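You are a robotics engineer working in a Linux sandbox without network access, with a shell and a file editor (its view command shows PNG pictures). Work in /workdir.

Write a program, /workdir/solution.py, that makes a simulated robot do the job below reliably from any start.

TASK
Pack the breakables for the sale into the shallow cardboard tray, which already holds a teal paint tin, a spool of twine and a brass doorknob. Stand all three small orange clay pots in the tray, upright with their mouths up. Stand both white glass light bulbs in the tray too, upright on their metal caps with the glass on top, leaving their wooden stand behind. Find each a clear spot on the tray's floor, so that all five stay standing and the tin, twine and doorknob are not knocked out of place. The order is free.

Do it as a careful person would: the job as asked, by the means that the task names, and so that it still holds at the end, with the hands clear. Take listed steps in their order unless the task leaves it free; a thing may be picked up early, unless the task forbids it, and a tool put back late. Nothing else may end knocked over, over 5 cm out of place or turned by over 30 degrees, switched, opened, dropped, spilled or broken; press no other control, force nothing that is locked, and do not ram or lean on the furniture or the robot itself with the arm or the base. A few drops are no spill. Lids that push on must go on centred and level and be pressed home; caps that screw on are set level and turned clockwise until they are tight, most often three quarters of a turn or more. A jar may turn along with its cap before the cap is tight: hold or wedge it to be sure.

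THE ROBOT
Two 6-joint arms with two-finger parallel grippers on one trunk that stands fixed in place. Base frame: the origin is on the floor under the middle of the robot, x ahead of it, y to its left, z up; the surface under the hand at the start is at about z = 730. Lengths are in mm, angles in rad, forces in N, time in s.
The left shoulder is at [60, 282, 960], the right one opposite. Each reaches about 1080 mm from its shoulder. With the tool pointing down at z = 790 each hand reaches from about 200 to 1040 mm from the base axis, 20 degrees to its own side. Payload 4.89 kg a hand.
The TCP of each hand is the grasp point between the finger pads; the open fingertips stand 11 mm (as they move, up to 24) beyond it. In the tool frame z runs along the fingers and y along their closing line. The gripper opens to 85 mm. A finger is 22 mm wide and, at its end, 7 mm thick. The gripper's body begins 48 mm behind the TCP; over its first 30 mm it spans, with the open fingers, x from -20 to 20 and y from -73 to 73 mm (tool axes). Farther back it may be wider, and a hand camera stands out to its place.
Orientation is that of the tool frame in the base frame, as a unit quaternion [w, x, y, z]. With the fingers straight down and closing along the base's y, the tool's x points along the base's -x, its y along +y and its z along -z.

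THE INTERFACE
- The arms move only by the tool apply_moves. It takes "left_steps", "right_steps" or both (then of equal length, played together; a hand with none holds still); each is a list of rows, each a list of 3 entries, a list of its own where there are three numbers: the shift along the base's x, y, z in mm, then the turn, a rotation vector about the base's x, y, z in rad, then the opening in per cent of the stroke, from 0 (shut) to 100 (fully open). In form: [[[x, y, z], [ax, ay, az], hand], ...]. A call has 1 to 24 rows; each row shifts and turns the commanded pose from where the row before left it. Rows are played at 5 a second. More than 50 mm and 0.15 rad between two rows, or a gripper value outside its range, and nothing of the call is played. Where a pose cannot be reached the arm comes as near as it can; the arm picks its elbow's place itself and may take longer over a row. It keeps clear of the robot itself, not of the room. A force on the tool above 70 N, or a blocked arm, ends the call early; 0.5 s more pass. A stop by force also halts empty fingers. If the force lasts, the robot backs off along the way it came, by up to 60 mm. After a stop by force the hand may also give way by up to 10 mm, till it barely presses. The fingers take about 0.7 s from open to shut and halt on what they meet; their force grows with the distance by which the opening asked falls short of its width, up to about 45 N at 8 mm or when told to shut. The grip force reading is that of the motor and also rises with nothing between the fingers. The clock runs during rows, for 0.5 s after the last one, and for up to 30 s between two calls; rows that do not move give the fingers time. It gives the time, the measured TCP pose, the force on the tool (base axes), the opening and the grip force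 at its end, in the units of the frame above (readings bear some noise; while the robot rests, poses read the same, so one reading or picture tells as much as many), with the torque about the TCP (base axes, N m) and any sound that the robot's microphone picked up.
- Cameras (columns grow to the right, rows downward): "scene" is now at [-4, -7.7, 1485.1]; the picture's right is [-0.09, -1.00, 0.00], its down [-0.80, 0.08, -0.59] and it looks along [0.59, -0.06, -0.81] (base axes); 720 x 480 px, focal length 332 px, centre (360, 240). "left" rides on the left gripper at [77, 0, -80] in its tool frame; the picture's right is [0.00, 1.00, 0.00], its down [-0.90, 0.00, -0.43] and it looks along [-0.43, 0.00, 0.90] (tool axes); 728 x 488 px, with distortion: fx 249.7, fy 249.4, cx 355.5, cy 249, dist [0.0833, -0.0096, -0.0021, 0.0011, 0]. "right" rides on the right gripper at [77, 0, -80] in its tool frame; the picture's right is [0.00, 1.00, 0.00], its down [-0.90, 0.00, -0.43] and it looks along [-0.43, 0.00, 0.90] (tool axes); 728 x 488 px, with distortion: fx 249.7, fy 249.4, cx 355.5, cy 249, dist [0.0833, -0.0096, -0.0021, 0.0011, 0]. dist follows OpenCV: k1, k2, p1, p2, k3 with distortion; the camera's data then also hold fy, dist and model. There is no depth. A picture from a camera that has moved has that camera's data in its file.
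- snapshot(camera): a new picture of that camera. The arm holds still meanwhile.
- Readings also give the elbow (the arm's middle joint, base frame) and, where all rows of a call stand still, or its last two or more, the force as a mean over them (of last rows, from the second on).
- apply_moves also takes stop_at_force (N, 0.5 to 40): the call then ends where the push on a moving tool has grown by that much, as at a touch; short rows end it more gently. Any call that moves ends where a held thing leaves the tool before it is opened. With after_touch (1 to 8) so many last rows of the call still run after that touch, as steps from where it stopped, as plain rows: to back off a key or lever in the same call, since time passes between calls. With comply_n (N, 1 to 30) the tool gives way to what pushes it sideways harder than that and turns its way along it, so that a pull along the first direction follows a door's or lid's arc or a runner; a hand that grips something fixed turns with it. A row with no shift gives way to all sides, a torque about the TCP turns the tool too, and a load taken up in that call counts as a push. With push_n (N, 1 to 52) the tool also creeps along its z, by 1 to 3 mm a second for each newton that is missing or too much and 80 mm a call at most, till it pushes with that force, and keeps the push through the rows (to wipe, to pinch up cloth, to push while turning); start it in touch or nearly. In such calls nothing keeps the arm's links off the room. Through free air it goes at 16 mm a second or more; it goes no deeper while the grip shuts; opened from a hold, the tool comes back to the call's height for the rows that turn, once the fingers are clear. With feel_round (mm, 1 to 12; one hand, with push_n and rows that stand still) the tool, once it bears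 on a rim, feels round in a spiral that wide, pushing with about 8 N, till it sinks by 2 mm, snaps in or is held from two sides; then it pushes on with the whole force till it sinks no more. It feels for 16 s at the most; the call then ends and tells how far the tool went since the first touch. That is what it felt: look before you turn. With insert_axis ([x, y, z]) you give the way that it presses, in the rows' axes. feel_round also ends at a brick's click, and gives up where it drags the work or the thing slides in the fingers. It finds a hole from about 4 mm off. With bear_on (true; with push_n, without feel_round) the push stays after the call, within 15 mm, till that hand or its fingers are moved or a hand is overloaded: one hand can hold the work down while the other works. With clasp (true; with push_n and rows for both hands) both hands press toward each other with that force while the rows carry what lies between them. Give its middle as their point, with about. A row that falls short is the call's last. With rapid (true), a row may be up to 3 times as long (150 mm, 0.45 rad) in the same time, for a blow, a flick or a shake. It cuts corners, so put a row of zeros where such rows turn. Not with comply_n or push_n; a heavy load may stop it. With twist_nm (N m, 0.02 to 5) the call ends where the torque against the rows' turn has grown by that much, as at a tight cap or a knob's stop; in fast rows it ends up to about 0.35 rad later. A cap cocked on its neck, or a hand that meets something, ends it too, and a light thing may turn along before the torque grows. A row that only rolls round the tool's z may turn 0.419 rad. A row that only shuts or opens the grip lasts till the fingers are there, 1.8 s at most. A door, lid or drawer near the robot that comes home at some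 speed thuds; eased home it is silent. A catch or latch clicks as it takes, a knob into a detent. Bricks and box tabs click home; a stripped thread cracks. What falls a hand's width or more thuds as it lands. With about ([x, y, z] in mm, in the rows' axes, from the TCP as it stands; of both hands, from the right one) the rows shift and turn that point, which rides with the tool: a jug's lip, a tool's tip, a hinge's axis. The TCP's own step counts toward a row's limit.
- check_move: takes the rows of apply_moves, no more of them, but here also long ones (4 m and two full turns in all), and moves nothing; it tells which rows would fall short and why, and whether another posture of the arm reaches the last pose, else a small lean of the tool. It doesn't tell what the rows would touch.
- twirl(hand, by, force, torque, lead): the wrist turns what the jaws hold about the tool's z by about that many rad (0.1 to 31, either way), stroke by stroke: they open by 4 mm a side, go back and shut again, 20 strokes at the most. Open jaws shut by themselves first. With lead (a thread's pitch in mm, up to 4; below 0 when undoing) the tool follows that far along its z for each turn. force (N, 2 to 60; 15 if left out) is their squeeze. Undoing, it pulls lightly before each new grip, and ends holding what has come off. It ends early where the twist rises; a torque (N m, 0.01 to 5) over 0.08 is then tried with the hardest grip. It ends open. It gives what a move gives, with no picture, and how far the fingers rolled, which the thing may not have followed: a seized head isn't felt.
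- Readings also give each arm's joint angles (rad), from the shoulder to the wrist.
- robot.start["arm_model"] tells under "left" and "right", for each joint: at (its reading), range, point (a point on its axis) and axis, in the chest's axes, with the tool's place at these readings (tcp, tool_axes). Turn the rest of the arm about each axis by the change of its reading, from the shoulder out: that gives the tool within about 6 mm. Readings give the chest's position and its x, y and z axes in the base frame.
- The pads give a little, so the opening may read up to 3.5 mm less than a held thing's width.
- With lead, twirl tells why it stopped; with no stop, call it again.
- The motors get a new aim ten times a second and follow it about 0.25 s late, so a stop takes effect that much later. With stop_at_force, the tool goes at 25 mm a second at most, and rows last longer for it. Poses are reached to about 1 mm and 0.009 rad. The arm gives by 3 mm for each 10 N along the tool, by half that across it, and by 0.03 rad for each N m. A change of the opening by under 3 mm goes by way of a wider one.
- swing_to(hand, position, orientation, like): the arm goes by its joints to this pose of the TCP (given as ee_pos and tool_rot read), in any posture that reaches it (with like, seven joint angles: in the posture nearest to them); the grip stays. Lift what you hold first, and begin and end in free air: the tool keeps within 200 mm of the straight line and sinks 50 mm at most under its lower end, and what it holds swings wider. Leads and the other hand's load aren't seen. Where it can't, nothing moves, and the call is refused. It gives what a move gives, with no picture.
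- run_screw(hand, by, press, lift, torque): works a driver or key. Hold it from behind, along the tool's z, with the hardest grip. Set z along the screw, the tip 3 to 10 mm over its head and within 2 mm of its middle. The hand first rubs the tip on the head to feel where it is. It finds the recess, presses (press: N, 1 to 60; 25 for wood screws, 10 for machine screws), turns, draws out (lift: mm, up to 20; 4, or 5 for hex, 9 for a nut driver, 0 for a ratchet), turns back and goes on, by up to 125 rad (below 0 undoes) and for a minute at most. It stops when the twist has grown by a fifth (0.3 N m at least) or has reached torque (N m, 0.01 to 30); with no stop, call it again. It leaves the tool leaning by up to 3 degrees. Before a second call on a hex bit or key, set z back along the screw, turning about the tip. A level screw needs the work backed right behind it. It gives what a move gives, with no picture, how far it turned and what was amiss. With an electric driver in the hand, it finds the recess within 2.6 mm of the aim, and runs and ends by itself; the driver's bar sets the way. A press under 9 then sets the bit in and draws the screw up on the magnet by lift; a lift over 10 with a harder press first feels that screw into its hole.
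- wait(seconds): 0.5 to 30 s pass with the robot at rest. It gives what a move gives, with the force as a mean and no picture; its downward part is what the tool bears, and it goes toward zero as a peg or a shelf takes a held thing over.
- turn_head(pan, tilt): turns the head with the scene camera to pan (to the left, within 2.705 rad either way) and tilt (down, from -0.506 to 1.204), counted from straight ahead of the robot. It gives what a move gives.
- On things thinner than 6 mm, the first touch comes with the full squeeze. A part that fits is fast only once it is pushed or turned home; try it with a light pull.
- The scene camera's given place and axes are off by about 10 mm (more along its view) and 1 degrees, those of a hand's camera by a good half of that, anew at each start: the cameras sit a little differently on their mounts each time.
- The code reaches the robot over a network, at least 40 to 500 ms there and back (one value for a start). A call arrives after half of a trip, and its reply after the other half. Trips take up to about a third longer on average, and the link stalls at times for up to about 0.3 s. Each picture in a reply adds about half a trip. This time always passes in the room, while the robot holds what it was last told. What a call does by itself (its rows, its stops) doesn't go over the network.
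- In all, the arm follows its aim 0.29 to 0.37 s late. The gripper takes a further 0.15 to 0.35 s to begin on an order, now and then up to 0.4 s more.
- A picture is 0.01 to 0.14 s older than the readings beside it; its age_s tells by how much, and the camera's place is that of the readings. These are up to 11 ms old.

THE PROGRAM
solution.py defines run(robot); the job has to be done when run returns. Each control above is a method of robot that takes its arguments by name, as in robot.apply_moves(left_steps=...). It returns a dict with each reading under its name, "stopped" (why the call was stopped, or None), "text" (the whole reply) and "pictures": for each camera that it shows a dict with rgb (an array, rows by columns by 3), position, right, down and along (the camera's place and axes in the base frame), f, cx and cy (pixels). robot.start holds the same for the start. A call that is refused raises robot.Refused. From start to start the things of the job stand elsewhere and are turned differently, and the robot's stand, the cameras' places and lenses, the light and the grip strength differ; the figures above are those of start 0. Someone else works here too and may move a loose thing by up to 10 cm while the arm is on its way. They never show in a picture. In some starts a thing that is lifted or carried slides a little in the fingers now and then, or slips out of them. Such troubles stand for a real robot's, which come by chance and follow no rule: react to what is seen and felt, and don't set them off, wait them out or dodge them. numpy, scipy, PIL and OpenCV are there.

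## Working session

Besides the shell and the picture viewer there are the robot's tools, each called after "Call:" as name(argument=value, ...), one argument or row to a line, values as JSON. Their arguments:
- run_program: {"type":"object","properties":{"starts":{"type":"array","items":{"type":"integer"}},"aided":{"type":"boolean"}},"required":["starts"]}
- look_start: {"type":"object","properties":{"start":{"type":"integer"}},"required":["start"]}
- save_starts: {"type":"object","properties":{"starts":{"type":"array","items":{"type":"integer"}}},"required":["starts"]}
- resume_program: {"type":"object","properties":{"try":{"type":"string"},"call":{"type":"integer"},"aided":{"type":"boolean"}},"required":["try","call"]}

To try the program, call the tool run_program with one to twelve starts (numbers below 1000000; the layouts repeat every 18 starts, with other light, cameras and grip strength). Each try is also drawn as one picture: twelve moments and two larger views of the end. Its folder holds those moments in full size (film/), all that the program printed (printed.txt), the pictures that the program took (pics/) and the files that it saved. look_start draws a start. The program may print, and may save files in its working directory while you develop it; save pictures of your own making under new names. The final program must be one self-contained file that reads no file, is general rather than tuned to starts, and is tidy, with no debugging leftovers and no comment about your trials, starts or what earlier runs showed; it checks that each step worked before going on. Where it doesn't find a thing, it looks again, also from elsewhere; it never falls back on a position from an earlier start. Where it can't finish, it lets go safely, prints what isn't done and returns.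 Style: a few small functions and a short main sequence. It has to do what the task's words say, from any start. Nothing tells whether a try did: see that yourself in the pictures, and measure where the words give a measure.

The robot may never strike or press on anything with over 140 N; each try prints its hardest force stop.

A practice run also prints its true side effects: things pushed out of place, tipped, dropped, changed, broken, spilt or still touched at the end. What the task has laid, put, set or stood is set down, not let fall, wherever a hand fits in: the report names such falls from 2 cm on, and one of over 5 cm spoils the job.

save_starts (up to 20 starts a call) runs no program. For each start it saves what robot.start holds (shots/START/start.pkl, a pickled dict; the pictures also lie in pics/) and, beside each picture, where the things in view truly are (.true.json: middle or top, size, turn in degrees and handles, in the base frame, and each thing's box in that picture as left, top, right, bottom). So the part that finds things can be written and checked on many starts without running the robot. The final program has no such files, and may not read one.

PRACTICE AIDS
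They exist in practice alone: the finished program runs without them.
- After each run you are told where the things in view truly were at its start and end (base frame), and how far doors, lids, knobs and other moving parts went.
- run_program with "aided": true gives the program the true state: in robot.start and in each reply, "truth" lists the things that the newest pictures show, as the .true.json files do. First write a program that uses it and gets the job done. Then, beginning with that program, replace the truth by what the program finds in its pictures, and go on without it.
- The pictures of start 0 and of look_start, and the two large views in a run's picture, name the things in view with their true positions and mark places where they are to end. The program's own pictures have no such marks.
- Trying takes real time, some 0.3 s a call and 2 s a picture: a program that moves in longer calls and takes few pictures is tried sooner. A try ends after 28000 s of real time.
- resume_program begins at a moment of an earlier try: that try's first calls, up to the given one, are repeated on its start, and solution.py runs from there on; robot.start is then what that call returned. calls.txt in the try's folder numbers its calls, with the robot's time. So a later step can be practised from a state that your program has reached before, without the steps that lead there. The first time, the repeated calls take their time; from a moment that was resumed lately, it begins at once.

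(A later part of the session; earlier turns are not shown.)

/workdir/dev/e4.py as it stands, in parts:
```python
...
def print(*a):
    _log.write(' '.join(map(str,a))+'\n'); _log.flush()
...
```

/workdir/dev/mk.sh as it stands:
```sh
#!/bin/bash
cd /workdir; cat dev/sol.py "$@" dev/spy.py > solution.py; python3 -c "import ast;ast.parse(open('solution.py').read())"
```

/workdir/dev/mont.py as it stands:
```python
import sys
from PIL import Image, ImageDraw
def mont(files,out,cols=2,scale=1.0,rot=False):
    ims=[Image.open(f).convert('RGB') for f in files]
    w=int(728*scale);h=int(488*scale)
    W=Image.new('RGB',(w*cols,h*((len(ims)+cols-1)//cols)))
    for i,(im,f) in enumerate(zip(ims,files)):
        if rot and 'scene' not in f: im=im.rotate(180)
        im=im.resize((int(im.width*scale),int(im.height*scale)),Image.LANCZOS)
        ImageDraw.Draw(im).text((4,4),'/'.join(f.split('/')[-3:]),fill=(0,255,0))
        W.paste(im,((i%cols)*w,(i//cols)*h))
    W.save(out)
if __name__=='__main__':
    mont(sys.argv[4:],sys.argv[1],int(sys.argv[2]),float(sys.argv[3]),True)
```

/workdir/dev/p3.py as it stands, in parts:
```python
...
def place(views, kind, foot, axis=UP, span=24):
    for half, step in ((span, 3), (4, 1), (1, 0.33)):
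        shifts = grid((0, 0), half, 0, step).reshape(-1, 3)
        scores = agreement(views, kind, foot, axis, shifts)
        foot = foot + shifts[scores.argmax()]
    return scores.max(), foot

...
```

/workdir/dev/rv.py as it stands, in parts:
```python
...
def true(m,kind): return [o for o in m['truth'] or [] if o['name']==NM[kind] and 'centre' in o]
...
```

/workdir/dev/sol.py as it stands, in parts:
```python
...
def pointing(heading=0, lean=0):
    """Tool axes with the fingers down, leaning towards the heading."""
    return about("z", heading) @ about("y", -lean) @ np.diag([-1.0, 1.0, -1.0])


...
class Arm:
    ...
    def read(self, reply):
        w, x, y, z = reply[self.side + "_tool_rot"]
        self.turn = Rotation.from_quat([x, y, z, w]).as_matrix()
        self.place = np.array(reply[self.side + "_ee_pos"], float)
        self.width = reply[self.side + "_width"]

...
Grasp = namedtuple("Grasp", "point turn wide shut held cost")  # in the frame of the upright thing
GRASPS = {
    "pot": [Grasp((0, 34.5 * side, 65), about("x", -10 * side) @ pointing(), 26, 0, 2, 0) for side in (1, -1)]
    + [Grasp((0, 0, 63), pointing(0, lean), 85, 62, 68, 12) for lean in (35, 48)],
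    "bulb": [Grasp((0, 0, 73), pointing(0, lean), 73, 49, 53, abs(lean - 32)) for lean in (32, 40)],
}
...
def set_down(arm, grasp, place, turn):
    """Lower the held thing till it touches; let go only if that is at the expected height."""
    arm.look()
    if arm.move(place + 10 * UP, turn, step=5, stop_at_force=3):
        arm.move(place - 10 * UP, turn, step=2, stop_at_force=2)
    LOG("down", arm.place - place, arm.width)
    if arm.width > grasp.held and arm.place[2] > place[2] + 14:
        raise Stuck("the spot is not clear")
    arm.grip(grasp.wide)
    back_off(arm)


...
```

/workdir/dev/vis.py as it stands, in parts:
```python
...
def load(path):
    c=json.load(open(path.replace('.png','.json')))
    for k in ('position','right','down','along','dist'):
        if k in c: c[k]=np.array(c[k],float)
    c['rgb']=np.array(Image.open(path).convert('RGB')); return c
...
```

```bash
cd /workdir; tail -22 runs/011_start25/log.txt | cut -c1-330; ls runs/011_start25 runs/011_start25/pics; cat runs/011_start25/printed.txt
```

```text
Thing(kind='knob', foot=array([ 468.25, -191.5 ,  734.  ]), axis=array([0., 0., 1.]), score=np.float64(0.7554646730422974))
Thing(kind='twine', foot=array([ 399.25, -181.  ,  734.  ]), axis=array([0., 0., 1.]), score=np.float64(0.4285161793231964))
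update pot 0.92 [ 467. -110.  734.]
update bulb 0.46 [613.  82. 738.] 0.40 [ 475. -282.  738.] 0.39 [ 636. -162.  738.] 0.39 [ 636. -162.  738.] 0.37 [327.  61. 738.] 0.37 [ 556. -186.  734.] 0.36 [ 342. -206.  738.]
layout [ 62.   8.  62. 107. -36. 122. -62.  26.] 15.030339525806298
  #67 t90.0 right [482.4, -479.8, 1020.2] w 85.0 F [-0.1, -0.3, 0.4] g 0.1   | [(' pot', [466.0, -108.0, 769.0], 0), (' pot', [376.0, 358.0, 765.0], 0), (' pot', [543.0, 231.0, 765.0], 0), ('bulb', [900.0, 70.0, 788.0], 0), ('bulb', [900.0, -10.0, 788.0], 0)]
  #68 t90.9 right [479.0, -480.1, 1020.6] w 85.0 F [0.5, 0.0, 0.3] g 0.0   | [(' pot', [466.0, -108.0, 769.0], 0), (' pot', [376.0, 358.0, 765.0], 0), (' pot', [543.0, 231.0, 765.0], 0), ('bulb', [900.0, 70.0, 788.0], 0), ('bulb', [900.0, -10.0, 788.0], 0)]
plan left -18.666666666666668 (0, -34.5, 65) [543.5 197.  795. ] [442.    36.47 799.  ] [ 0.  0. 10.] [ 0.  0. 10.]
  #70 t92.8 left [543.8, 185.7, 939.9] w 25.9 F [-0.1, 0.5, 0.4] g 0.0   | [(' pot', [466.0, -108.0, 769.0], 0), (' pot', [376.0, 358.0, 765.0], 0), (' pot', [543.0, 231.0, 765.0], 0), ('bulb', [900.0, 70.0, 788.0], 0), ('bulb', [900.0, -10.0, 788.0], 0)]
  #71 t93.9 left [543.2, 187.0, 854.4] w 25.9 F [0.0, 0.3, 0.2] g 0.0   | [(' pot', [466.0, -108.0, 769.0], 0), (' pot', [376.0, 358.0, 765.0], 0), (' pot', [543.0, 231.0, 765.0], 0), ('bulb', [900.0, 70.0, 788.0], 0), ('bulb', [900.0, -10.0, 788.0], 0)]
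  #72 t95.0 left [543.2, 187.1, 854.5] w 25.9 F [0.3, -0.5, -1.1] g 0.0   | [(' pot', [466.0, -108.0, 769.0], 0), (' pot', [376.0, 358.0, 765.0], 0), (' pot', [543.0, 231.0, 765.0], 0), ('bulb', [900.0, 70.0, 788.0], 0), ('bulb', [900.0, -10.0, 788.0], 0)]
  #73 snap left
confirm 0.9495604665655839 [-0.5  0.   0. ]
  #74 t98.4 left [543.9, 197.6, 794.8] w 25.9 F [-1.1, -0.7, 0.4] g 0.0   | [(' pot', [466.0, -108.0, 769.0], 0), (' pot', [376.0, 358.0, 765.0], 0), (' pot', [543.0, 231.0, 765.0], 0), ('bulb', [900.0, 70.0, 788.0], 0), ('bulb', [900.0, -10.0, 788.0], 0)]
  #75 t99.8 left [543.8, 197.6, 794.8] w 4.4 F [0.0, 0.3, -0.6] g 26.2   | [(' pot', [466.0, -108.0, 769.0], 0), (' pot', [376.0, 358.0, 765.0], 0), (' pot', [544.0, 232.0, 766.0], 0), ('bulb', [900.0, 70.0, 788.0], 0), ('bulb', [900.0, -10.0, 788.0], 0)]
  #76 t101.3 left [543.3, 197.7, 823.6] w 3.6 F [-0.8, -0.6, -0.6] g 25.0   | [(' pot', [466.0, -108.0, 769.0], 0), (' pot', [376.0, 358.0, 765.0], 0), (' pot', [541.0, 235.0, 778.0], 3), ('bulb', [900.0, 70.0, 788.0], 0), ('bulb', [900.0, -10.0, 788.0], 0)]
  #77 t102.4 left [544.7, 197.8, 878.6] w 3.6 F [-0.4, -0.4, -2.3] g 24.9   | [(' pot', [466.0, -108.0, 769.0], 0), (' pot', [376.0, 358.0, 765.0], 0), (' pot', [542.0, 235.0, 833.0], 3), ('bulb', [900.0, 70.0, 788.0], 0), ('bulb', [900.0, -10.0, 788.0], 0)]
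  #78 t104.0 left [439.0, 36.9, 878.9] w 3.6 F [-0.7, 0.0, -0.7] g 25.5   | [(' pot', [466.0, -108.0, 769.0], 0), (' pot', [376.0, 358.0, 765.0], 0), (' pot', [437.0, 73.0, 833.0], 3), ('bulb', [900.0, 70.0, 788.0], 0), ('bulb', [900.0, -10.0, 788.0], 0)]
  #79 t105.1 left [439.3, 37.1, 878.5] w 3.6 F [-0.9, 1.1, -1.0] g 25.4   | [(' pot', [466.0, -108.0, 769.0], 0), (' pot', [376.0, 358.0, 765.0], 0), (' pot', [437.0, 74.0, 833.0], 3), ('bulb', [900.0, 70.0, 788.0], 0), ('bulb', [900.0, -10.0, 788.0], 0)]
  #80 snap left
  #81 t108.7 left [443.1, 35.7, 815.4] w 3.6 F [-0.7, -0.5, 0.5] g 25.7 STOP stopped in row 14 (left hand): the force on the tool changed  | [(' pot', [466.0, -108.0, 769.0], 0), (' pot', [376.0, 358.0, 765.0], 0), (' pot', [441.0, 73.0, 770.0], 2), ('bulb', [900.0, 70.0, 788.0], 0), ('bulb', [900.0, -10.0, 788.0], 0)]
down [ 1.1  -0.77 16.4 ] 3.6
runs/011_start25:
calls.txt
film
film.png
log.txt
meta.json
pics
printed.txt
solution.py

runs/011_start25/pics:
000_left.json
000_left.png
000_right.json
000_right.png
000_scene.json
000_scene.png
004_left.json
004_left.png
009_left.json
009_left.png
014_left.json
014_left.png
019_right.json
019_right.png
024_right.json
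024_right.png
028_right.json
028_right.png
030_scene.json
030_scene.png
035_right.json
035_right.png
039_right.json
039_right.png
044_right.json
044_right.png
049_right.json
049_right.png
055_right.json
055_right.png
064_right.json
064_right.png
075_right.json
075_right.png
080_right.json
080_right.png
088_left.json
088_left.png
097_left.json
097_left.png
Not done: the spot is not clear
cpu 5
```

```bash
cd /workdir; for s in 21 22 23 24 25 26 27 28 29 30 31 32; do echo "== $s"; grep '^down\|^failed\|^confirm' runs/011_start$s/log.txt | cut -c1-60 | awk '{printf "%s; ", $0} END {print ""}' | sed 's/confirm \(0\...\)[0-9]*/c\1/g; s/  */ /g'; done; cat runs/011_start32/calls.txt | sed -n 48,53p | cut -c1-250
```

```text
== 21
c0.06 [12. -1.5 0. ]; failed [ 389.9 -453.3 854.9] 25.8; c0.96 [0. 0.5 0. ]; down [ 1.06 -1.2 -0.7 ] 7.3; c0.96 [0. 0. 0.]; down [-0.43 0.83 -0.6 ] 7.0; c0.95 [-0.5 0.5 0. ]; down [-0.26 -0.48 0.5 ] 6.7; c0.80 [-0.5 1.5 0. ]; down [-0.47 -0.42 0.2 ] 59.1; c0.83 [-2. 0. 0.]; down [0.34 0.95 0.1 ] 59.4; 
== 22
c0.13 [5. 7. 0.]; failed [ 418.6 -424. 852.6] 26.0; c0.96 [0. 0.5 0. ]; down [-1.55 0.36 -1.5 ] 6.5; c0.95 [-0.5 0. 0. ]; down [0.95 0.19 1.2 ] 8.4; c0.95 [-0.5 0.5 0. ]; down [-0.19 -0.43 1.2 ] 6.0; c0.77 [-0.5 0. 0. ]; down [-0.63 -1.28 3.8 ] 59.4; c0.84 [1. 0.5 0. ]; down [ 0.95 -0.94 -0.9 ] 59.2; 
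== 23
c0.96 [0. 0.5 0. ]; down [ 0.74 0.36 -0.3 ] 6.8; c0.95 [-0.5 0.5 0. ]; down [ 0.73 -1.53 -1.6 ] 8.5; c0.94 [0.5 0.5 0. ]; down [ 0.68 1.28 -2. ] 8.6; c0.81 [2. 2. 0.]; down [ 0.34 0.46 -1.2 ] 59.3; c0.73 [-2. -1. 0.]; down [-0.95 -1. 3.3 ] 59.1; 
== 24
c0.89 [-0.5 -0.5 0. ]; down [0.9 0.46 0.6 ] 8.4; c0.96 [-1. 1. 0.]; down [0.34 0.78 0.3 ] 7.8; c0.94 [-0.5 -0.5 0. ]; down [-1.33 -0.48 -0.8 ] 7.6; c0.71 [-1.5 2. 0. ]; down [-0.49 0.36 -0.4 ] 59.1; c0.78 [-1. 1. 0.]; down [-1.13 1.4 -0.7 ] 59.2; 
== 25
c0.96 [0. 1. 0.]; down [-0.71 0.14 1.9 ] 8.3; c0.94 [-0.5 0. 0. ]; down [ 1.1 -0.77 16.4 ] 3.6; 
== 26
c0.92 [-0.5 0.5 0. ]; down [1.57 0.1 0.9 ] 7.1; c0.96 [-1. -0.5 0. ]; failed [411.7 317.5 877.5] 0.0; c0.95 [-0.5 0. 0. ]; down [ 1.03 -0.27 11.9 ] 3.6; c0.95 [-0.5 0. 0. ]; down [ 0.08 -0.47 3.7 ] 3.7; c0.77 [0. 2. 0.]; down [0.61 0.51 0.7 ] 59.3; c0.94 [0. 0. 0.]; down [ 0.63 -0.49 -0.7 ] 59.1; 
== 27
c0.82 [-1. 0. 0.]; down [ 0.84 -0.04 -0.9 ] 4.1; c0.96 [-1. 0.5 0. ]; down [-0.51 -0.73 -1.3 ] 7.5; c0.95 [-0.5 0. 0. ]; down [-0.02 0.29 0.4 ] 8.2; c0.67 [0.5 2.5 0. ]; down [-0.53 0.5 -0.2 ] 59.2; c0.75 [-1.5 -1. 0. ]; down [ 0.52 -1.25 2.3 ] 58.9; 
== 28
c0.96 [0. 0. 0.]; down [-0.54 0.11 -3. ] 6.4; c0.95 [-0.5 1.5 0. ]; down [ 1.56 -0.94 0.3 ] 8.2; c0.96 [-0.5 0.5 0. ]; down [0.79 0.24 1.8 ] 7.4; c0.67 [1. 3. 0.]; down [ 0.77 -0.51 2.5 ] 59.2; c0.83 [0. 1.5 0. ]; down [0.78 1.34 1.7 ] 59.4; 
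== 29
c0.96 [-1. 1. 0.]; down [-0.64 -1.69 2.5 ] 7.5; c0.95 [-1. 0. 0.]; down [-0.54 0.79 -0.8 ] 6.6; c0.09 [-10. 9. 0.]; failed [438.7 366.3 855.7] 25.9; c0.95 [-0.5 0. 0. ]; down [-2.19 2.08 2.6 ] 6.4; c0.72 [1.5 0.5 0. ]; down [-1.04 0.15 3.2 ] 59.5; c0.75 [0. 0. 0.]; down [ 0.58 -0.36 -1.7 ] 59.2; 
== 30
c0.96 [-0.5 0.5 0. ]; down [2.45 0.77 4.4 ] 3.5; c0.96 [-1. 0.5 0. ]; down [ 1.26 -0.71 23.7 ] 3.8; 
== 31
c0.02 [ -7.5 -10.5 0. ]; failed [ 443.4 -465.7 855.5] 26.1; c0.96 [0.5 0.5 0. ]; down [ 0.06 -0.46 1.6 ] 7.3; c0.93 [-0.5 0. 0. ]; down [0.11 1.28 4.5 ] 7.9; c0.94 [0. 0.5 0. ]; failed [401.8 187. 889. ] 0.0; c0.93 [ 1. -0.5 0. ]; down [0.48 0.06 1.3 ] 75.1; c0.75 [0. 1.5 0. ]; down [-0.06 -0.3 1.5 ] 58.3; c0.75 [-1.5 -0.5 0. ]; down [ 0.29 -0.5 -0.5 ] 59.1; 
== 32
c0.96 [0. 0.5 0. ]; failed [ 504.7 -362.5 915.3] 0.1; c0.62 [0.5 3.5 0. ]; down [ 1.29 1.4 -1.2 ] 4.0; c0.96 [0. 0. 0.]; down [-2.27 -1.61 1.9 ] 8.4; c0.96 [0. 0.5 0. ]; down [ 0.32 -0.47 0.6 ] 7.4; c0.69 [2.5 1.5 0. ]; down [1.02 1.26 1.3 ] 58.8; c0.84 [0. 1. 0.]; down [ 0.73 -1.39 -1.8 ] 58.4; 
48 62.8 s apply_moves
49 64.4 s apply_moves
50 65.5 s apply_moves
51 66.7 s apply_moves
52 68.3 s apply_moves
53 69.9 s apply_moves
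```

```bash
cd /workdir; python3 dev/mont.py v.png 2 1 runs/011_start30/pics/$(ls runs/011_start30/pics | grep png | tail -1) runs/011_start25/pics/097_left.png runs/011_start25/pics/064_right.png runs/011_start32/pics/$(ls runs/011_start32/pics | grep png | tail -3 | head -1)
```

```text
(no output)
```

View /workdir/v.png

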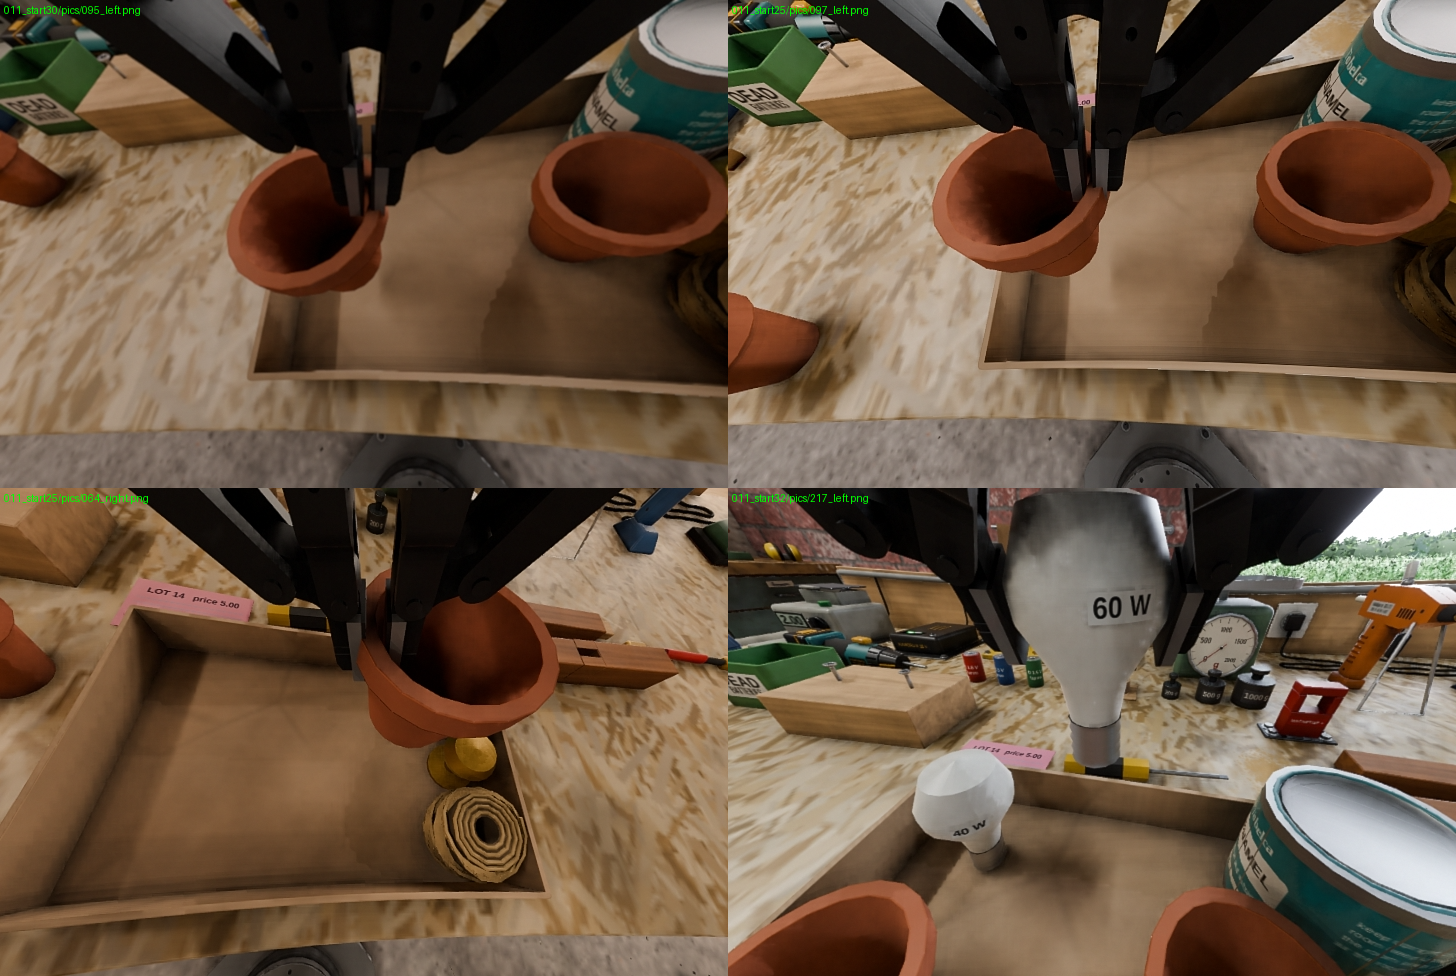

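```bash
cd /workdir; cat > dev/holds.py <<'E'
import re,sys,numpy as np
for d in sys.argv[1:]:
    print('==',d); on=False; out=[]
    for l in open(d+'/log.txt'):
        if l.startswith('confirm'): on=True; out=[]
        m=re.match(r"  #(\d+) t([\d.]+) (\w+) (\[.*?\]) w ([\d.-]+) F (\[.*?\]) g ([\d.-]+) (.*)\| ?(.*)",l)
        if on and m:
            p=np.array(eval(m[4])); tr=eval(m[9]) if m[9].strip() else []
            t=min(tr,key=lambda t:np.linalg.norm(np.array(t[1])-p)) if tr else None
            out.append('%s/%.0f%s %s'%(m[5],float(m[7]),'S' if 'STOP' in m[8] else '', '(%+.0f,%d)'%(t[1][2]-p[2],t[2]) if t else ''))
        if on and (l.startswith('down') or l.startswith('failed')): on=False; print('  ',l[:4],' '.join(out[1:]))
E
python3 dev/holds.py runs/011_start{21,22,23,24,25,26,27,28,29,30,31,32}
```

```text
== runs/011_start21
   fail 
   down 7.3/30 (-28,0) 7.3/30 (-29,1) 7.3/30 (-29,1) 7.3/30 (-28,1) 7.3/30 (-28,1) 7.3/30 (-29,1) 7.3/30S (-28,1)
   down 7.0/29 (-28,1) 7.0/30 (-29,1) 7.0/29 (-29,1) 7.0/30 (-29,1) 7.0/30 (-29,1) 7.0/30 (-28,1) 7.0/30S (-28,1)
   down 6.7/30 (-29,0) 6.7/29 (-30,1) 6.7/30 (-30,1) 6.7/30 (-30,1) 6.7/30 (-30,1) 6.7/30 (-30,1) 6.7/30S (-30,1)
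   down 59.1/26 (-22,1) 59.1/26 (-22,1) 59.1/25 (-23,1) 59.1/26 (-22,1) 59.1/26 (-22,1) 59.1/26 (-22,1) 59.1/26 (-23,1) 59.1/26S (-22,1)
   down 59.4/26 (-22,0) 59.4/25 (-22,0) 59.4/26 (-23,0) 59.4/26 (-22,0) 59.4/25 (-23,0) 59.4/25 (-23,0) 59.4/25S (-22,0)
== runs/011_start22
   fail 
   down 6.5/37 (-28,0) 6.5/37 (-28,1) 6.5/36 (-28,1) 6.5/37 (-28,1) 6.5/36 (-27,1) 6.5/36 (-27,1) 6.5/36S (-28,1)
   down 8.4/37 (-30,1) 8.4/37 (-31,1) 8.4/37 (-30,1) 8.4/37 (-30,1) 8.4/36 (-31,1) 8.4/37 (-31,1) 8.4/37S (-30,1)
   down 6.0/36 (-30,0) 6.0/36 (-30,1) 6.0/37 (-31,1) 6.0/36 (-31,1) 6.0/37 (-30,1) 6.0/36 (-31,1) 6.0/36S (-30,1)
   down 59.4/30 (-26,0) 59.4/30 (-27,0) 59.4/30 (-26,0) 59.4/30 (-27,1) 59.4/30 (-27,1) 59.4/30 (-26,0) 59.4/30 (-27,0) 59.4/30S (-26,0)
   down 59.2/30 (-21,1) 59.2/29 (-21,1) 59.2/30 (-21,1) 59.2/30 (-21,1) 59.2/30 (-21,1) 59.2/30 (-21,1) 59.2/30S (-21,1)
== runs/011_start23
   down 6.8/27 (-28,1) 6.8/27 (-29,1) 6.8/27 (-29,1) 6.8/26 (-29,1) 6.8/27 (-29,1) 6.8/27 (-29,1) 6.8/26S (-29,1)
   down 8.5/27 (-27,1) 8.5/27 (-28,1) 8.5/27 (-27,1) 8.5/27 (-27,1) 8.5/27 (-27,1) 8.5/27 (-27,2) 8.5/27S (-27,1)
   down 8.6/27 (-28,0) 8.6/27 (-28,1) 8.6/27 (-28,1) 8.6/27 (-28,1) 8.6/27 (-28,1) 8.6/26 (-27,1) 8.6/27S (-27,1)
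   down 59.3/22 (-21,0) 59.3/21 (-21,0) 59.3/21 (-21,0) 59.3/21 (-22,1) 59.3/21 (-22,1) 59.3/22 (-21,0) 59.3/22S (-21,1)
   down 59.1/23 (-25,1) 59.1/23 (-26,1) 59.1/22 (-25,1) 59.1/22 (-25,2) 59.1/22 (-26,2) 59.1/22 (-25,2) 59.1/23S (-25,2)
== runs/011_start24
   down 8.4/37 (-30,0) 8.4/37 (-30,1) 8.4/37 (-30,1) 8.4/37 (-30,1) 8.4/36 (-30,1) 8.4/37 (-30,1) 8.4/37S (-30,1)
   down 7.8/37 (-30,0) 7.8/37 (-30,1) 7.8/36 (-30,1) 7.8/37 (-29,1) 7.8/37 (-29,1) 7.8/37 (-29,1) 7.8/37S (-29,1)
   down 7.6/37 (-28,0) 7.6/36 (-29,1) 7.6/37 (-28,1) 7.6/37 (-28,1) 7.6/37 (-28,1) 7.6/36 (-29,1) 7.6/37S (-28,1)
   down 59.1/30 (-22,1) 59.1/31 (-21,1) 59.1/31 (-22,1) 59.1/31 (-22,1) 59.1/31 (-22,1) 59.1/30 (-22,1) 59.1/30 (-22,1) 59.1/31S (-22,1)
   down 59.2/30 (-22,1) 59.2/30 (-22,1) 59.2/30 (-22,1) 59.2/30 (-21,1) 59.2/30 (-22,1) 59.2/30 (-22,1) 59.2/30S (-21,0)
== runs/011_start25
   down 8.3/29 (-30,1) 8.3/29 (-31,1) 8.3/29 (-30,1) 8.3/29 (-31,1) 8.3/29 (-31,1) 8.3/28 (-31,1) 8.3/29S (-31,1)
   down 4.4/26 (-29,0) 3.6/25 (-46,3) 3.6/25 (-46,3) 3.6/26 (-46,3) 3.6/25 (-46,3) 3.6/26S (-45,2)
== runs/011_start26
   down 7.1/28 (-29,0) 7.1/28 (-29,1) 7.1/29 (-30,1) 7.1/29 (-29,1) 7.1/29 (-29,1) 7.1/29 (-30,1) 7.1/29S (-30,1)
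   fail 4.0/26 (-31,0) 4.0/26 (-31,1) 7.8/2 (-43,13) 0.0/24S (-112,0)
   down 3.4/25 (-28,0) 3.4/25 (-29,0) 10.0/2 (-47,19) 3.6/25 (-40,4) 3.6/26 (-40,4) 3.6/25S (-40,4)
   down 3.7/26 (-30,0) 3.7/25 (-29,0) 3.7/25 (-29,0) 3.7/26 (-30,1) 3.7/25 (-30,1) 3.7/25 (-33,1) 3.7/25S (-33,0)
   down 59.3/24 (-23,0) 59.3/24 (-23,0) 59.3/24 (-23,0) 59.3/23 (-23,1) 59.3/24 (-24,1) 59.3/24 (-23,0) 59.3/23S (-23,1)
   down 59.1/23 (-21,0) 59.1/23 (-21,1) 59.1/23 (-22,1) 59.1/24 (-22,0) 59.1/23 (-22,0) 59.1/24 (-21,0) 59.1/23S (-22,0)
== runs/011_start27
   down 4.1/18 (-28,0) 4.1/18 (-29,1) 4.1/18 (-29,1) 4.1/18 (-29,1) 4.1/18 (-29,1) 4.1/18 (-28,1) 4.1/18S (-28,1)
   down 7.5/21 (-28,1) 7.5/21 (-29,1) 7.5/21 (-28,1) 7.5/21 (-28,1) 7.5/21 (-29,1) 7.5/21 (-28,1) 7.5/21S (-28,1)
   down 8.2/21 (-29,1) 8.2/21 (-29,1) 8.2/21 (-29,1) 8.2/21 (-30,1) 8.2/21 (-30,1) 8.2/20 (-30,1) 8.2/20S (-29,1)
   down 59.2/18 (-22,1) 59.2/17 (-22,1) 59.2/17 (-22,1) 59.2/17 (-22,1) 59.2/17 (-23,1) 59.2/17 (-22,1) 59.2/17 (-22,1) 59.2/17S (-22,1)
   down 59.2/17 (-24,0) 59.2/17 (-25,0) 59.2/18 (-25,0) 58.9/20 (-25,1) 58.9/21 (-25,1) 58.9/20 (-25,0) 58.9/21S (-25,0)
== runs/011_start28
   down 6.4/26 (-26,0) 6.4/26 (-27,0) 6.4/26 (-27,1) 6.4/25 (-26,1) 6.4/26 (-26,1) 6.4/25 (-27,1) 6.4/25S (-26,1)
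   down 8.2/26 (-29,0) 8.2/26 (-29,1) 8.2/25 (-29,1) 8.2/26 (-29,1) 8.2/25 (-30,1) 8.2/26 (-30,1) 8.2/26S (-29,1)
   down 7.4/26 (-30,1) 7.4/26 (-30,1) 7.4/26 (-30,1) 7.4/26 (-30,1) 7.4/25 (-30,1) 7.4/26 (-31,1) 7.4/26S (-31,1)
   down 59.2/21 (-24,1) 59.2/22 (-25,1) 59.2/21 (-25,1) 59.2/21 (-25,0) 59.2/21 (-25,0) 59.2/21 (-25,0) 59.2/21 (-24,0) 59.2/22S (-24,0)
   down 59.4/21 (-25,0) 59.4/22 (-24,0) 59.4/21 (-24,0) 59.4/21 (-24,0) 59.4/21 (-24,0) 59.4/21 (-24,0) 59.4/21S (-24,1)
== runs/011_start29
   down 7.5/29 (-31,0) 7.5/30 (-31,1) 7.5/29 (-32,1) 7.5/29 (-32,1) 7.5/29 (-32,1) 7.5/29 (-32,1) 7.5/29S (-32,1)
   down 6.6/29 (-28,0) 6.6/28 (-28,1) 6.6/28 (-28,1) 6.6/29 (-28,1) 6.6/29 (-28,1) 6.6/29 (-29,1) 6.6/29S (-28,1)
   fail 
   down 6.4/28 (-32,1) 6.4/29 (-32,1) 6.4/28 (-32,1) 6.4/29 (-32,1) 6.4/28 (-33,1) 6.4/28 (-32,1) 6.4/29S (-32,1)
   down 59.5/25 (-25,0) 59.5/25 (-26,0) 59.5/25 (-26,0) 59.5/24 (-26,0) 59.5/24 (-25,0) 59.5/24 (-25,0) 59.5/24 (-25,0) 59.5/24S (-26,0)
   down 59.2/23 (-20,1) 59.2/24 (-20,1) 59.2/24 (-20,1) 59.2/24 (-21,2) 59.2/24 (-21,2) 59.2/23 (-20,2) 59.2/24S (-20,2)
== runs/011_start30
   down 3.5/23 (-30,0) 3.5/24 (-30,0) 3.5/23 (-31,0) 3.5/23 (-34,1) 3.5/23 (-34,1) 3.5/23 (-34,1) 3.5/23S (-34,0)
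   down 7.0/27 (-28,0) 7.0/27 (-29,1) 7.0/27 (-28,1) 4.6/24 (-54,5) 3.8/24 (-54,5) 3.8/24S (-52,1)
== runs/011_start31
   fail 
   down 7.3/21 (-30,0) 7.3/20 (-30,1) 7.3/21 (-30,1) 7.3/20 (-30,1) 7.3/21 (-30,1) 7.3/21 (-30,1) 7.3/20S (-31,1)
   down 8.7/21 (-31,1) 8.7/21 (-32,1) 8.7/21 (-32,1) 7.9/20 (-33,1) 7.9/21 (-34,1) 7.9/20 (-33,2) 7.9/21S (-34,1)
   fail 3.5/18 (-30,0) 3.5/18 (-30,1) 3.5/17 (-30,1) 0.0/16S (-127,81)
   down 77.6/20 (-3,81) 77.6/21 (-3,81) 77.6/21 (-4,81) 75.1/20 (-27,4) 75.1/21 (-27,4) 75.1/21 (-27,4) 75.1/21S (-27,4)
   down 59.2/18 (-24,1) 59.2/17 (-24,1) 59.2/17 (-24,1) 58.3/20 (-24,1) 58.3/20 (-24,1) 58.3/20 (-24,1) 58.3/20 (-24,1) 58.3/20S (-24,1)
   down 59.1/17 (-22,1) 59.1/17 (-22,1) 59.1/17 (-22,1) 59.1/17 (-22,1) 59.1/17 (-22,1) 59.1/16 (-22,0) 59.1/17S (-22,0)
== runs/011_start32
   fail 6.6/21 (-31,0) 6.6/21 (-31,1) 9.5/0 (-48,16) 0.1/17S (-153,79)
   down 4.0/18 (-37,83) 4.0/18 (-37,83) 4.0/18 (-37,83) 4.0/18 (-28,2) 4.0/18 (-28,2) 4.0/18 (-28,1) 4.0/18S (-28,1)
   down 8.4/21 (-30,1) 8.4/20 (-30,1) 8.4/20 (-30,1) 8.4/21 (-30,1) 8.4/21 (-30,1) 8.4/21 (-31,1) 8.4/21S (-31,1)
   down 7.4/21 (-30,0) 7.4/21 (-31,1) 7.4/21 (-30,1) 7.4/21 (-30,1) 7.4/21 (-30,1) 7.4/21 (-30,1) 7.4/21S (-30,1)
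   down 59.0/17 (-24,0) 59.0/17 (-24,0) 59.0/17 (-24,0) 58.8/20 (-24,0) 58.8/20 (-24,0) 58.8/21 (-24,0) 58.8/20 (-24,0) 58.8/21S (-24,0)
   down 58.8/18 (-20,2) 58.8/17 (-21,2) 58.8/18 (-21,2) 58.8/18 (-21,2) 58.8/18 (-20,2) 58.4/17 (-21,2) 58.4/17S (-20,2)
```

```bash
cd /workdir; python3 - <<'E'
import re
s=open('dev/sol.py').read()
s=s.replace("arm.place[2] > place[2] + 14:","arm.place[2] > place[2] + 32:")
open('dev/sol.py','w').write(s)
E
cat > dev/o_band.py <<'E'

GRASPS["pot"] = [Grasp((0, 0, 58), pointing(0, lean), 85, 62, 68, abs(lean-35)/3) for lean in (35, 48)]
E
dev/mk.sh dev/o_band.py; python3 - <<'E'
import json,glob
f=sorted(glob.glob('/workdir/shots/0/pics/*scene.true.json'))[0]
for o in json.load(open(f)):
    if 'pot' in o['name'] or 'bulb' in o['name']: print(o)
E
```

```text
Traceback (most recent call last):
  File "<stdin>", line 4, in <module>
TypeError: string indices must be integers, not 'str'
```

Call:
run_program(
  starts=[26,32,30],
  aided=true,
)

```text
start 26: the program ran to its end; ended at 270 s after 188 calls; force stops 0; side effects: none; picture: runs/012_start26/film.png
truly, at the start (base frame, mm): clay pot middle [527.0, -375.0, 765.0], turned 78.0 degrees; cob tray top [475.0, 0.0, 734.0], turned -90.0 degrees; clay pot middle [407.0, 389.0, 765.0], turned 27.0 degrees; clay pot middle [480.0, 522.0, 765.0], turned -24.0 degrees; light bulb middle [900.0, 120.0, 788.0], turned -90.0 degrees; light bulb middle [900.0, 40.0, 788.0], turned -90.0 degrees; enamel tin middle [543.0, -125.0, 783.0], turned 180.0 degrees; twine spool middle [400.0, -135.0, 764.0], turned 180.0 degrees; brass doorknob middle [467.0, -140.0, 764.0], turned 180.0 degrees; right screw middle [720.0, 325.0, 806.0], slid to 0.0 (shut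 0.0, open 24.0); screw block middle [720.0, 380.0, 760.0], turned -90.0 degrees; sale ticket middle [650.0, 170.0, 731.0], turned -92.0 degrees; cob tray middle [475.0, 0.0, 757.0], turned -90.0 degrees; long screwdriver middle [659.0, -11.0, 742.0], turned -85.0 degrees; chair leg middle [625.0, -340.0, 750.0], turned -90.0 degrees; chair rail middle [710.0, -341.0, 742.0], turned 176.0 degrees
truly, at the end (base frame, mm): clay pot middle [470.0, -59.0, 769.0], turned 45.0 degrees; cob tray top [475.0, 0.0, 734.0], turned -90.0 degrees; clay pot middle [437.0, 114.0, 769.0], turned -73.0 degrees; clay pot middle [413.0, 16.0, 769.0], turned -13.0 degrees; light bulb middle [534.0, 121.0, 784.0], turned -80.0 degrees; light bulb middle [528.0, 25.0, 784.0], turned -66.0 degrees; enamel tin middle [543.0, -125.0, 783.0], turned 180.0 degrees; twine spool middle [400.0, -135.0, 764.0], turned 180.0 degrees; brass doorknob middle [467.0, -140.0, 764.0], turned 180.0 degrees; cob tray middle [475.0, 0.0, 757.0], turned -90.0 degrees; chair leg middle [625.0, -340.0, 750.0], turned -90.0 degrees; long screwdriver middle [659.0, -11.0, 742.0], turned -85.0 degrees; earth strap middle [670.0, -550.0, 737.0], turned -95.0 degrees; chair rail middle [710.0, -341.0, 742.0], turned 176.0 degrees; sale ticket middle [650.0, 170.0, 731.0], turned -92.0 degrees
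truly, parts that move: right screw slides from 0 (shut) to 24 (open) mm: 0 at the start, 0 to 0 on the way, 0 at the end; left screw slides from 0 (shut) to 24 (open) mm: 0 at the start, 0 to 0 on the way, 0 at the end; spring scale pan slides from 0 (shut) to 24 (open) mm: 0.1 at the start, 0.1 to 0.1 on the way, 0.1 at the end; cash box lock turns from 0 (shut) to 90 (open) degrees: 0 at the start, 0 to 0 on the way, 0 at the end; cell tester probe slides from 0 (shut) to 22 (open) mm: -0 at the start, -0 to -0 on the way, -0 at the end; bulb tester test key slides from 0 (shut) to 4 (open) mm: -0 at the start, -0 to -0 on the way, -0 at the end
cpu 9

start 32: the program ran to its end; ended at 359 s after 277 calls; force stops 0; side effects: none; picture: runs/012_start32/film.png
truly, at the start (base frame, mm): clay pot middle [504.0, -442.0, 765.0], turned -151.0 degrees; cob tray top [525.0, 0.0, 734.0], turned -90.0 degrees; clay pot middle [446.0, 383.0, 765.0], turned 93.0 degrees; clay pot middle [584.0, 539.0, 765.0], turned -79.0 degrees; light bulb middle [950.0, 120.0, 788.0], turned -90.0 degrees; light bulb middle [950.0, 40.0, 788.0], turned -90.0 degrees; enamel tin middle [593.0, -125.0, 783.0], turned 180.0 degrees; twine spool middle [450.0, -135.0, 764.0], turned 180.0 degrees; brass doorknob middle [517.0, -140.0, 764.0], turned 180.0 degrees; left screw middle [770.0, 435.0, 806.0], slid to 0.0 (shut 0.0, open 24.0); right screw middle [770.0, 325.0, 806.0], slid to 0.0 (shut 0.0, open 24.0); long screwdriver middle [709.0, -11.0, 742.0], turned -85.0 degrees; cob tray middle [525.0, 0.0, 757.0], turned -90.0 degrees; chair leg middle [675.0, -340.0, 750.0], turned -90.0 degrees; screw block middle [770.0, 380.0, 760.0], turned -90.0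 degrees; chair rail middle [760.0, -341.0, 742.0], turned 176.0 degrees
truly, at the end (base frame, mm): clay pot middle [512.0, -60.0, 769.0], turned 160.0 degrees; cob tray top [525.0, 0.0, 734.0], turned -90.0 degrees; clay pot middle [490.0, 122.0, 769.0], turned -17.0 degrees; clay pot middle [467.0, 27.0, 769.0], turned -67.0 degrees; light bulb middle [588.0, 104.0, 784.0], turned -50.0 degrees; light bulb middle [584.0, 17.0, 784.0], turned -64.0 degrees; enamel tin middle [593.0, -125.0, 783.0], turned 180.0 degrees; twine spool middle [450.0, -135.0, 764.0], turned 180.0 degrees; brass doorknob middle [517.0, -140.0, 764.0], turned 180.0 degrees; cob tray middle [525.0, 0.0, 757.0], turned -90.0 degrees; long screwdriver middle [709.0, -11.0, 742.0], turned -85.0 degrees; chair leg middle [675.0, -340.0, 750.0], turned -90.0 degrees; earth strap middle [720.0, -550.0, 737.0], turned -95.0 degrees; sale ticket middle [700.0, 170.0, 731.0], turned -92.0 degrees; chair rail middle [760.0, -341.0, 742.0], turned 176.0 degrees
truly, parts that move: left screw slides from 0 (shut) to 24 (open) mm: 0 at the start, 0 to 0 on the way, 0 at the end; right screw slides from 0 (shut) to 24 (open) mm: 0 at the start, 0 to 0 on the way, 0 at the end; spring scale pan slides from 0 (shut) to 24 (open) mm: 0.1 at the start, 0.1 to 0.1 on the way, 0.1 at the end; cash box lock turns from 0 (shut) to 90 (open) degrees: 0 at the start, 0 to 0 on the way, 0 at the end; cell tester probe slides from 0 (shut) to 22 (open) mm: -0 at the start, -0 to -0 on the way, -0 at the end; bulb tester test key slides from 0 (shut) to 4 (open) mm: -0 at the start, -0 to -0 on the way, -0 at the end
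cpu 13

start 30: the program ran to its end; ended at 365 s after 345 calls; force stops 0; side effects: none; picture: runs/012_start30/film.png
truly, at the start (base frame, mm): clay pot middle [367.0, -411.0, 765.0], turned -64.0 degrees; cob tray top [475.0, -100.0, 734.0], turned -90.0 degrees; clay pot middle [365.0, 273.0, 765.0], turned -77.0 degrees; clay pot middle [591.0, 468.0, 765.0], turned 66.0 degrees; light bulb middle [900.0, 20.0, 788.0], turned -90.0 degrees; light bulb middle [900.0, -60.0, 788.0], turned -90.0 degrees; enamel tin middle [543.0, -225.0, 783.0], turned 180.0 degrees; twine spool middle [400.0, -235.0, 764.0], turned 180.0 degrees; brass doorknob middle [467.0, -240.0, 764.0], turned 180.0 degrees; right screw middle [720.0, 225.0, 806.0], slid to 0.0 (shut 0.0, open 24.0); left screw middle [720.0, 335.0, 806.0], slid to 0.0 (shut 0.0, open 24.0); cob tray middle [475.0, -100.0, 757.0], turned -90.0 degrees; screw block middle [720.0, 280.0, 760.0], turned -90.0 degrees; long screwdriver middle [659.0, -111.0, 742.0], turned -85.0 degrees; sale ticket middle [650.0, 70.0, 731.0], turned -92.0 degrees; chair leg middle [625.0, -440.0, 750.0], turned -90.0 degrees
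truly, at the end (base frame, mm): clay pot middle [465.0, -165.0, 769.0], turned -15.0 degrees; cob tray top [475.0, -100.0, 734.0], turned -90.0 degrees; clay pot middle [437.0, 16.0, 769.0], turned -149.0 degrees; clay pot middle [414.0, -82.0, 769.0], turned 77.0 degrees; light bulb middle [536.0, 1.0, 784.0], turned -50.0 degrees; light bulb middle [539.0, -87.0, 784.0], turned -110.0 degrees; enamel tin middle [543.0, -225.0, 783.0], turned 180.0 degrees; twine spool middle [400.0, -235.0, 764.0], turned 180.0 degrees; brass doorknob middle [467.0, -240.0, 764.0], turned 180.0 degrees; cob tray middle [475.0, -100.0, 757.0], turned -90.0 degrees; cash box key middle [674.0, 660.0, 838.0], turned 180.0 degrees; sold stamp middle [640.0, 570.0, 769.0], turned -100.0 degrees; long screwdriver middle [659.0, -111.0, 742.0], turned -85.0 degrees; cash box lock middle [674.0, 660.0, 820.0], turned to 0.0 degrees (shut 0.0, open 90.0); sale ticket middle [650.0, 70.0, 731.0], turned -92.0 degrees; left screw middle [720.0, 335.0, 806.0], slid to 0.0 (shut 0.0, open 24.0)
truly, parts that move: right screw slides from 0 (shut) to 24 (open) mm: 0 at the start, 0 to 0 on the way, 0 at the end; left screw slides from 0 (shut) to 24 (open) mm: 0 at the start, 0 to 0 on the way, 0 at the end; cash box lock turns from 0 (shut) to 90 (open) degrees: 0 at the start, 0 to 0 on the way, 0 at the end; spring scale pan slides from 0 (shut) to 24 (open) mm: 0.1 at the start, 0.1 to 0.1 on the way, 0.1 at the end; cash box handle turns from 0 (shut) to 90 (open) degrees: -0 at the start, -0 to -0 on the way, -0 at the end; cell tester probe slides from 0 (shut) to 22 (open) mm: -0 at the start, -0 to -0 on the way, -0 at the end; bulb tester test key slides from 0 (shut) to 4 (open) mm: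 -0 at the start, -0 to -0 on the way, -0 at the end
cpu 13
```

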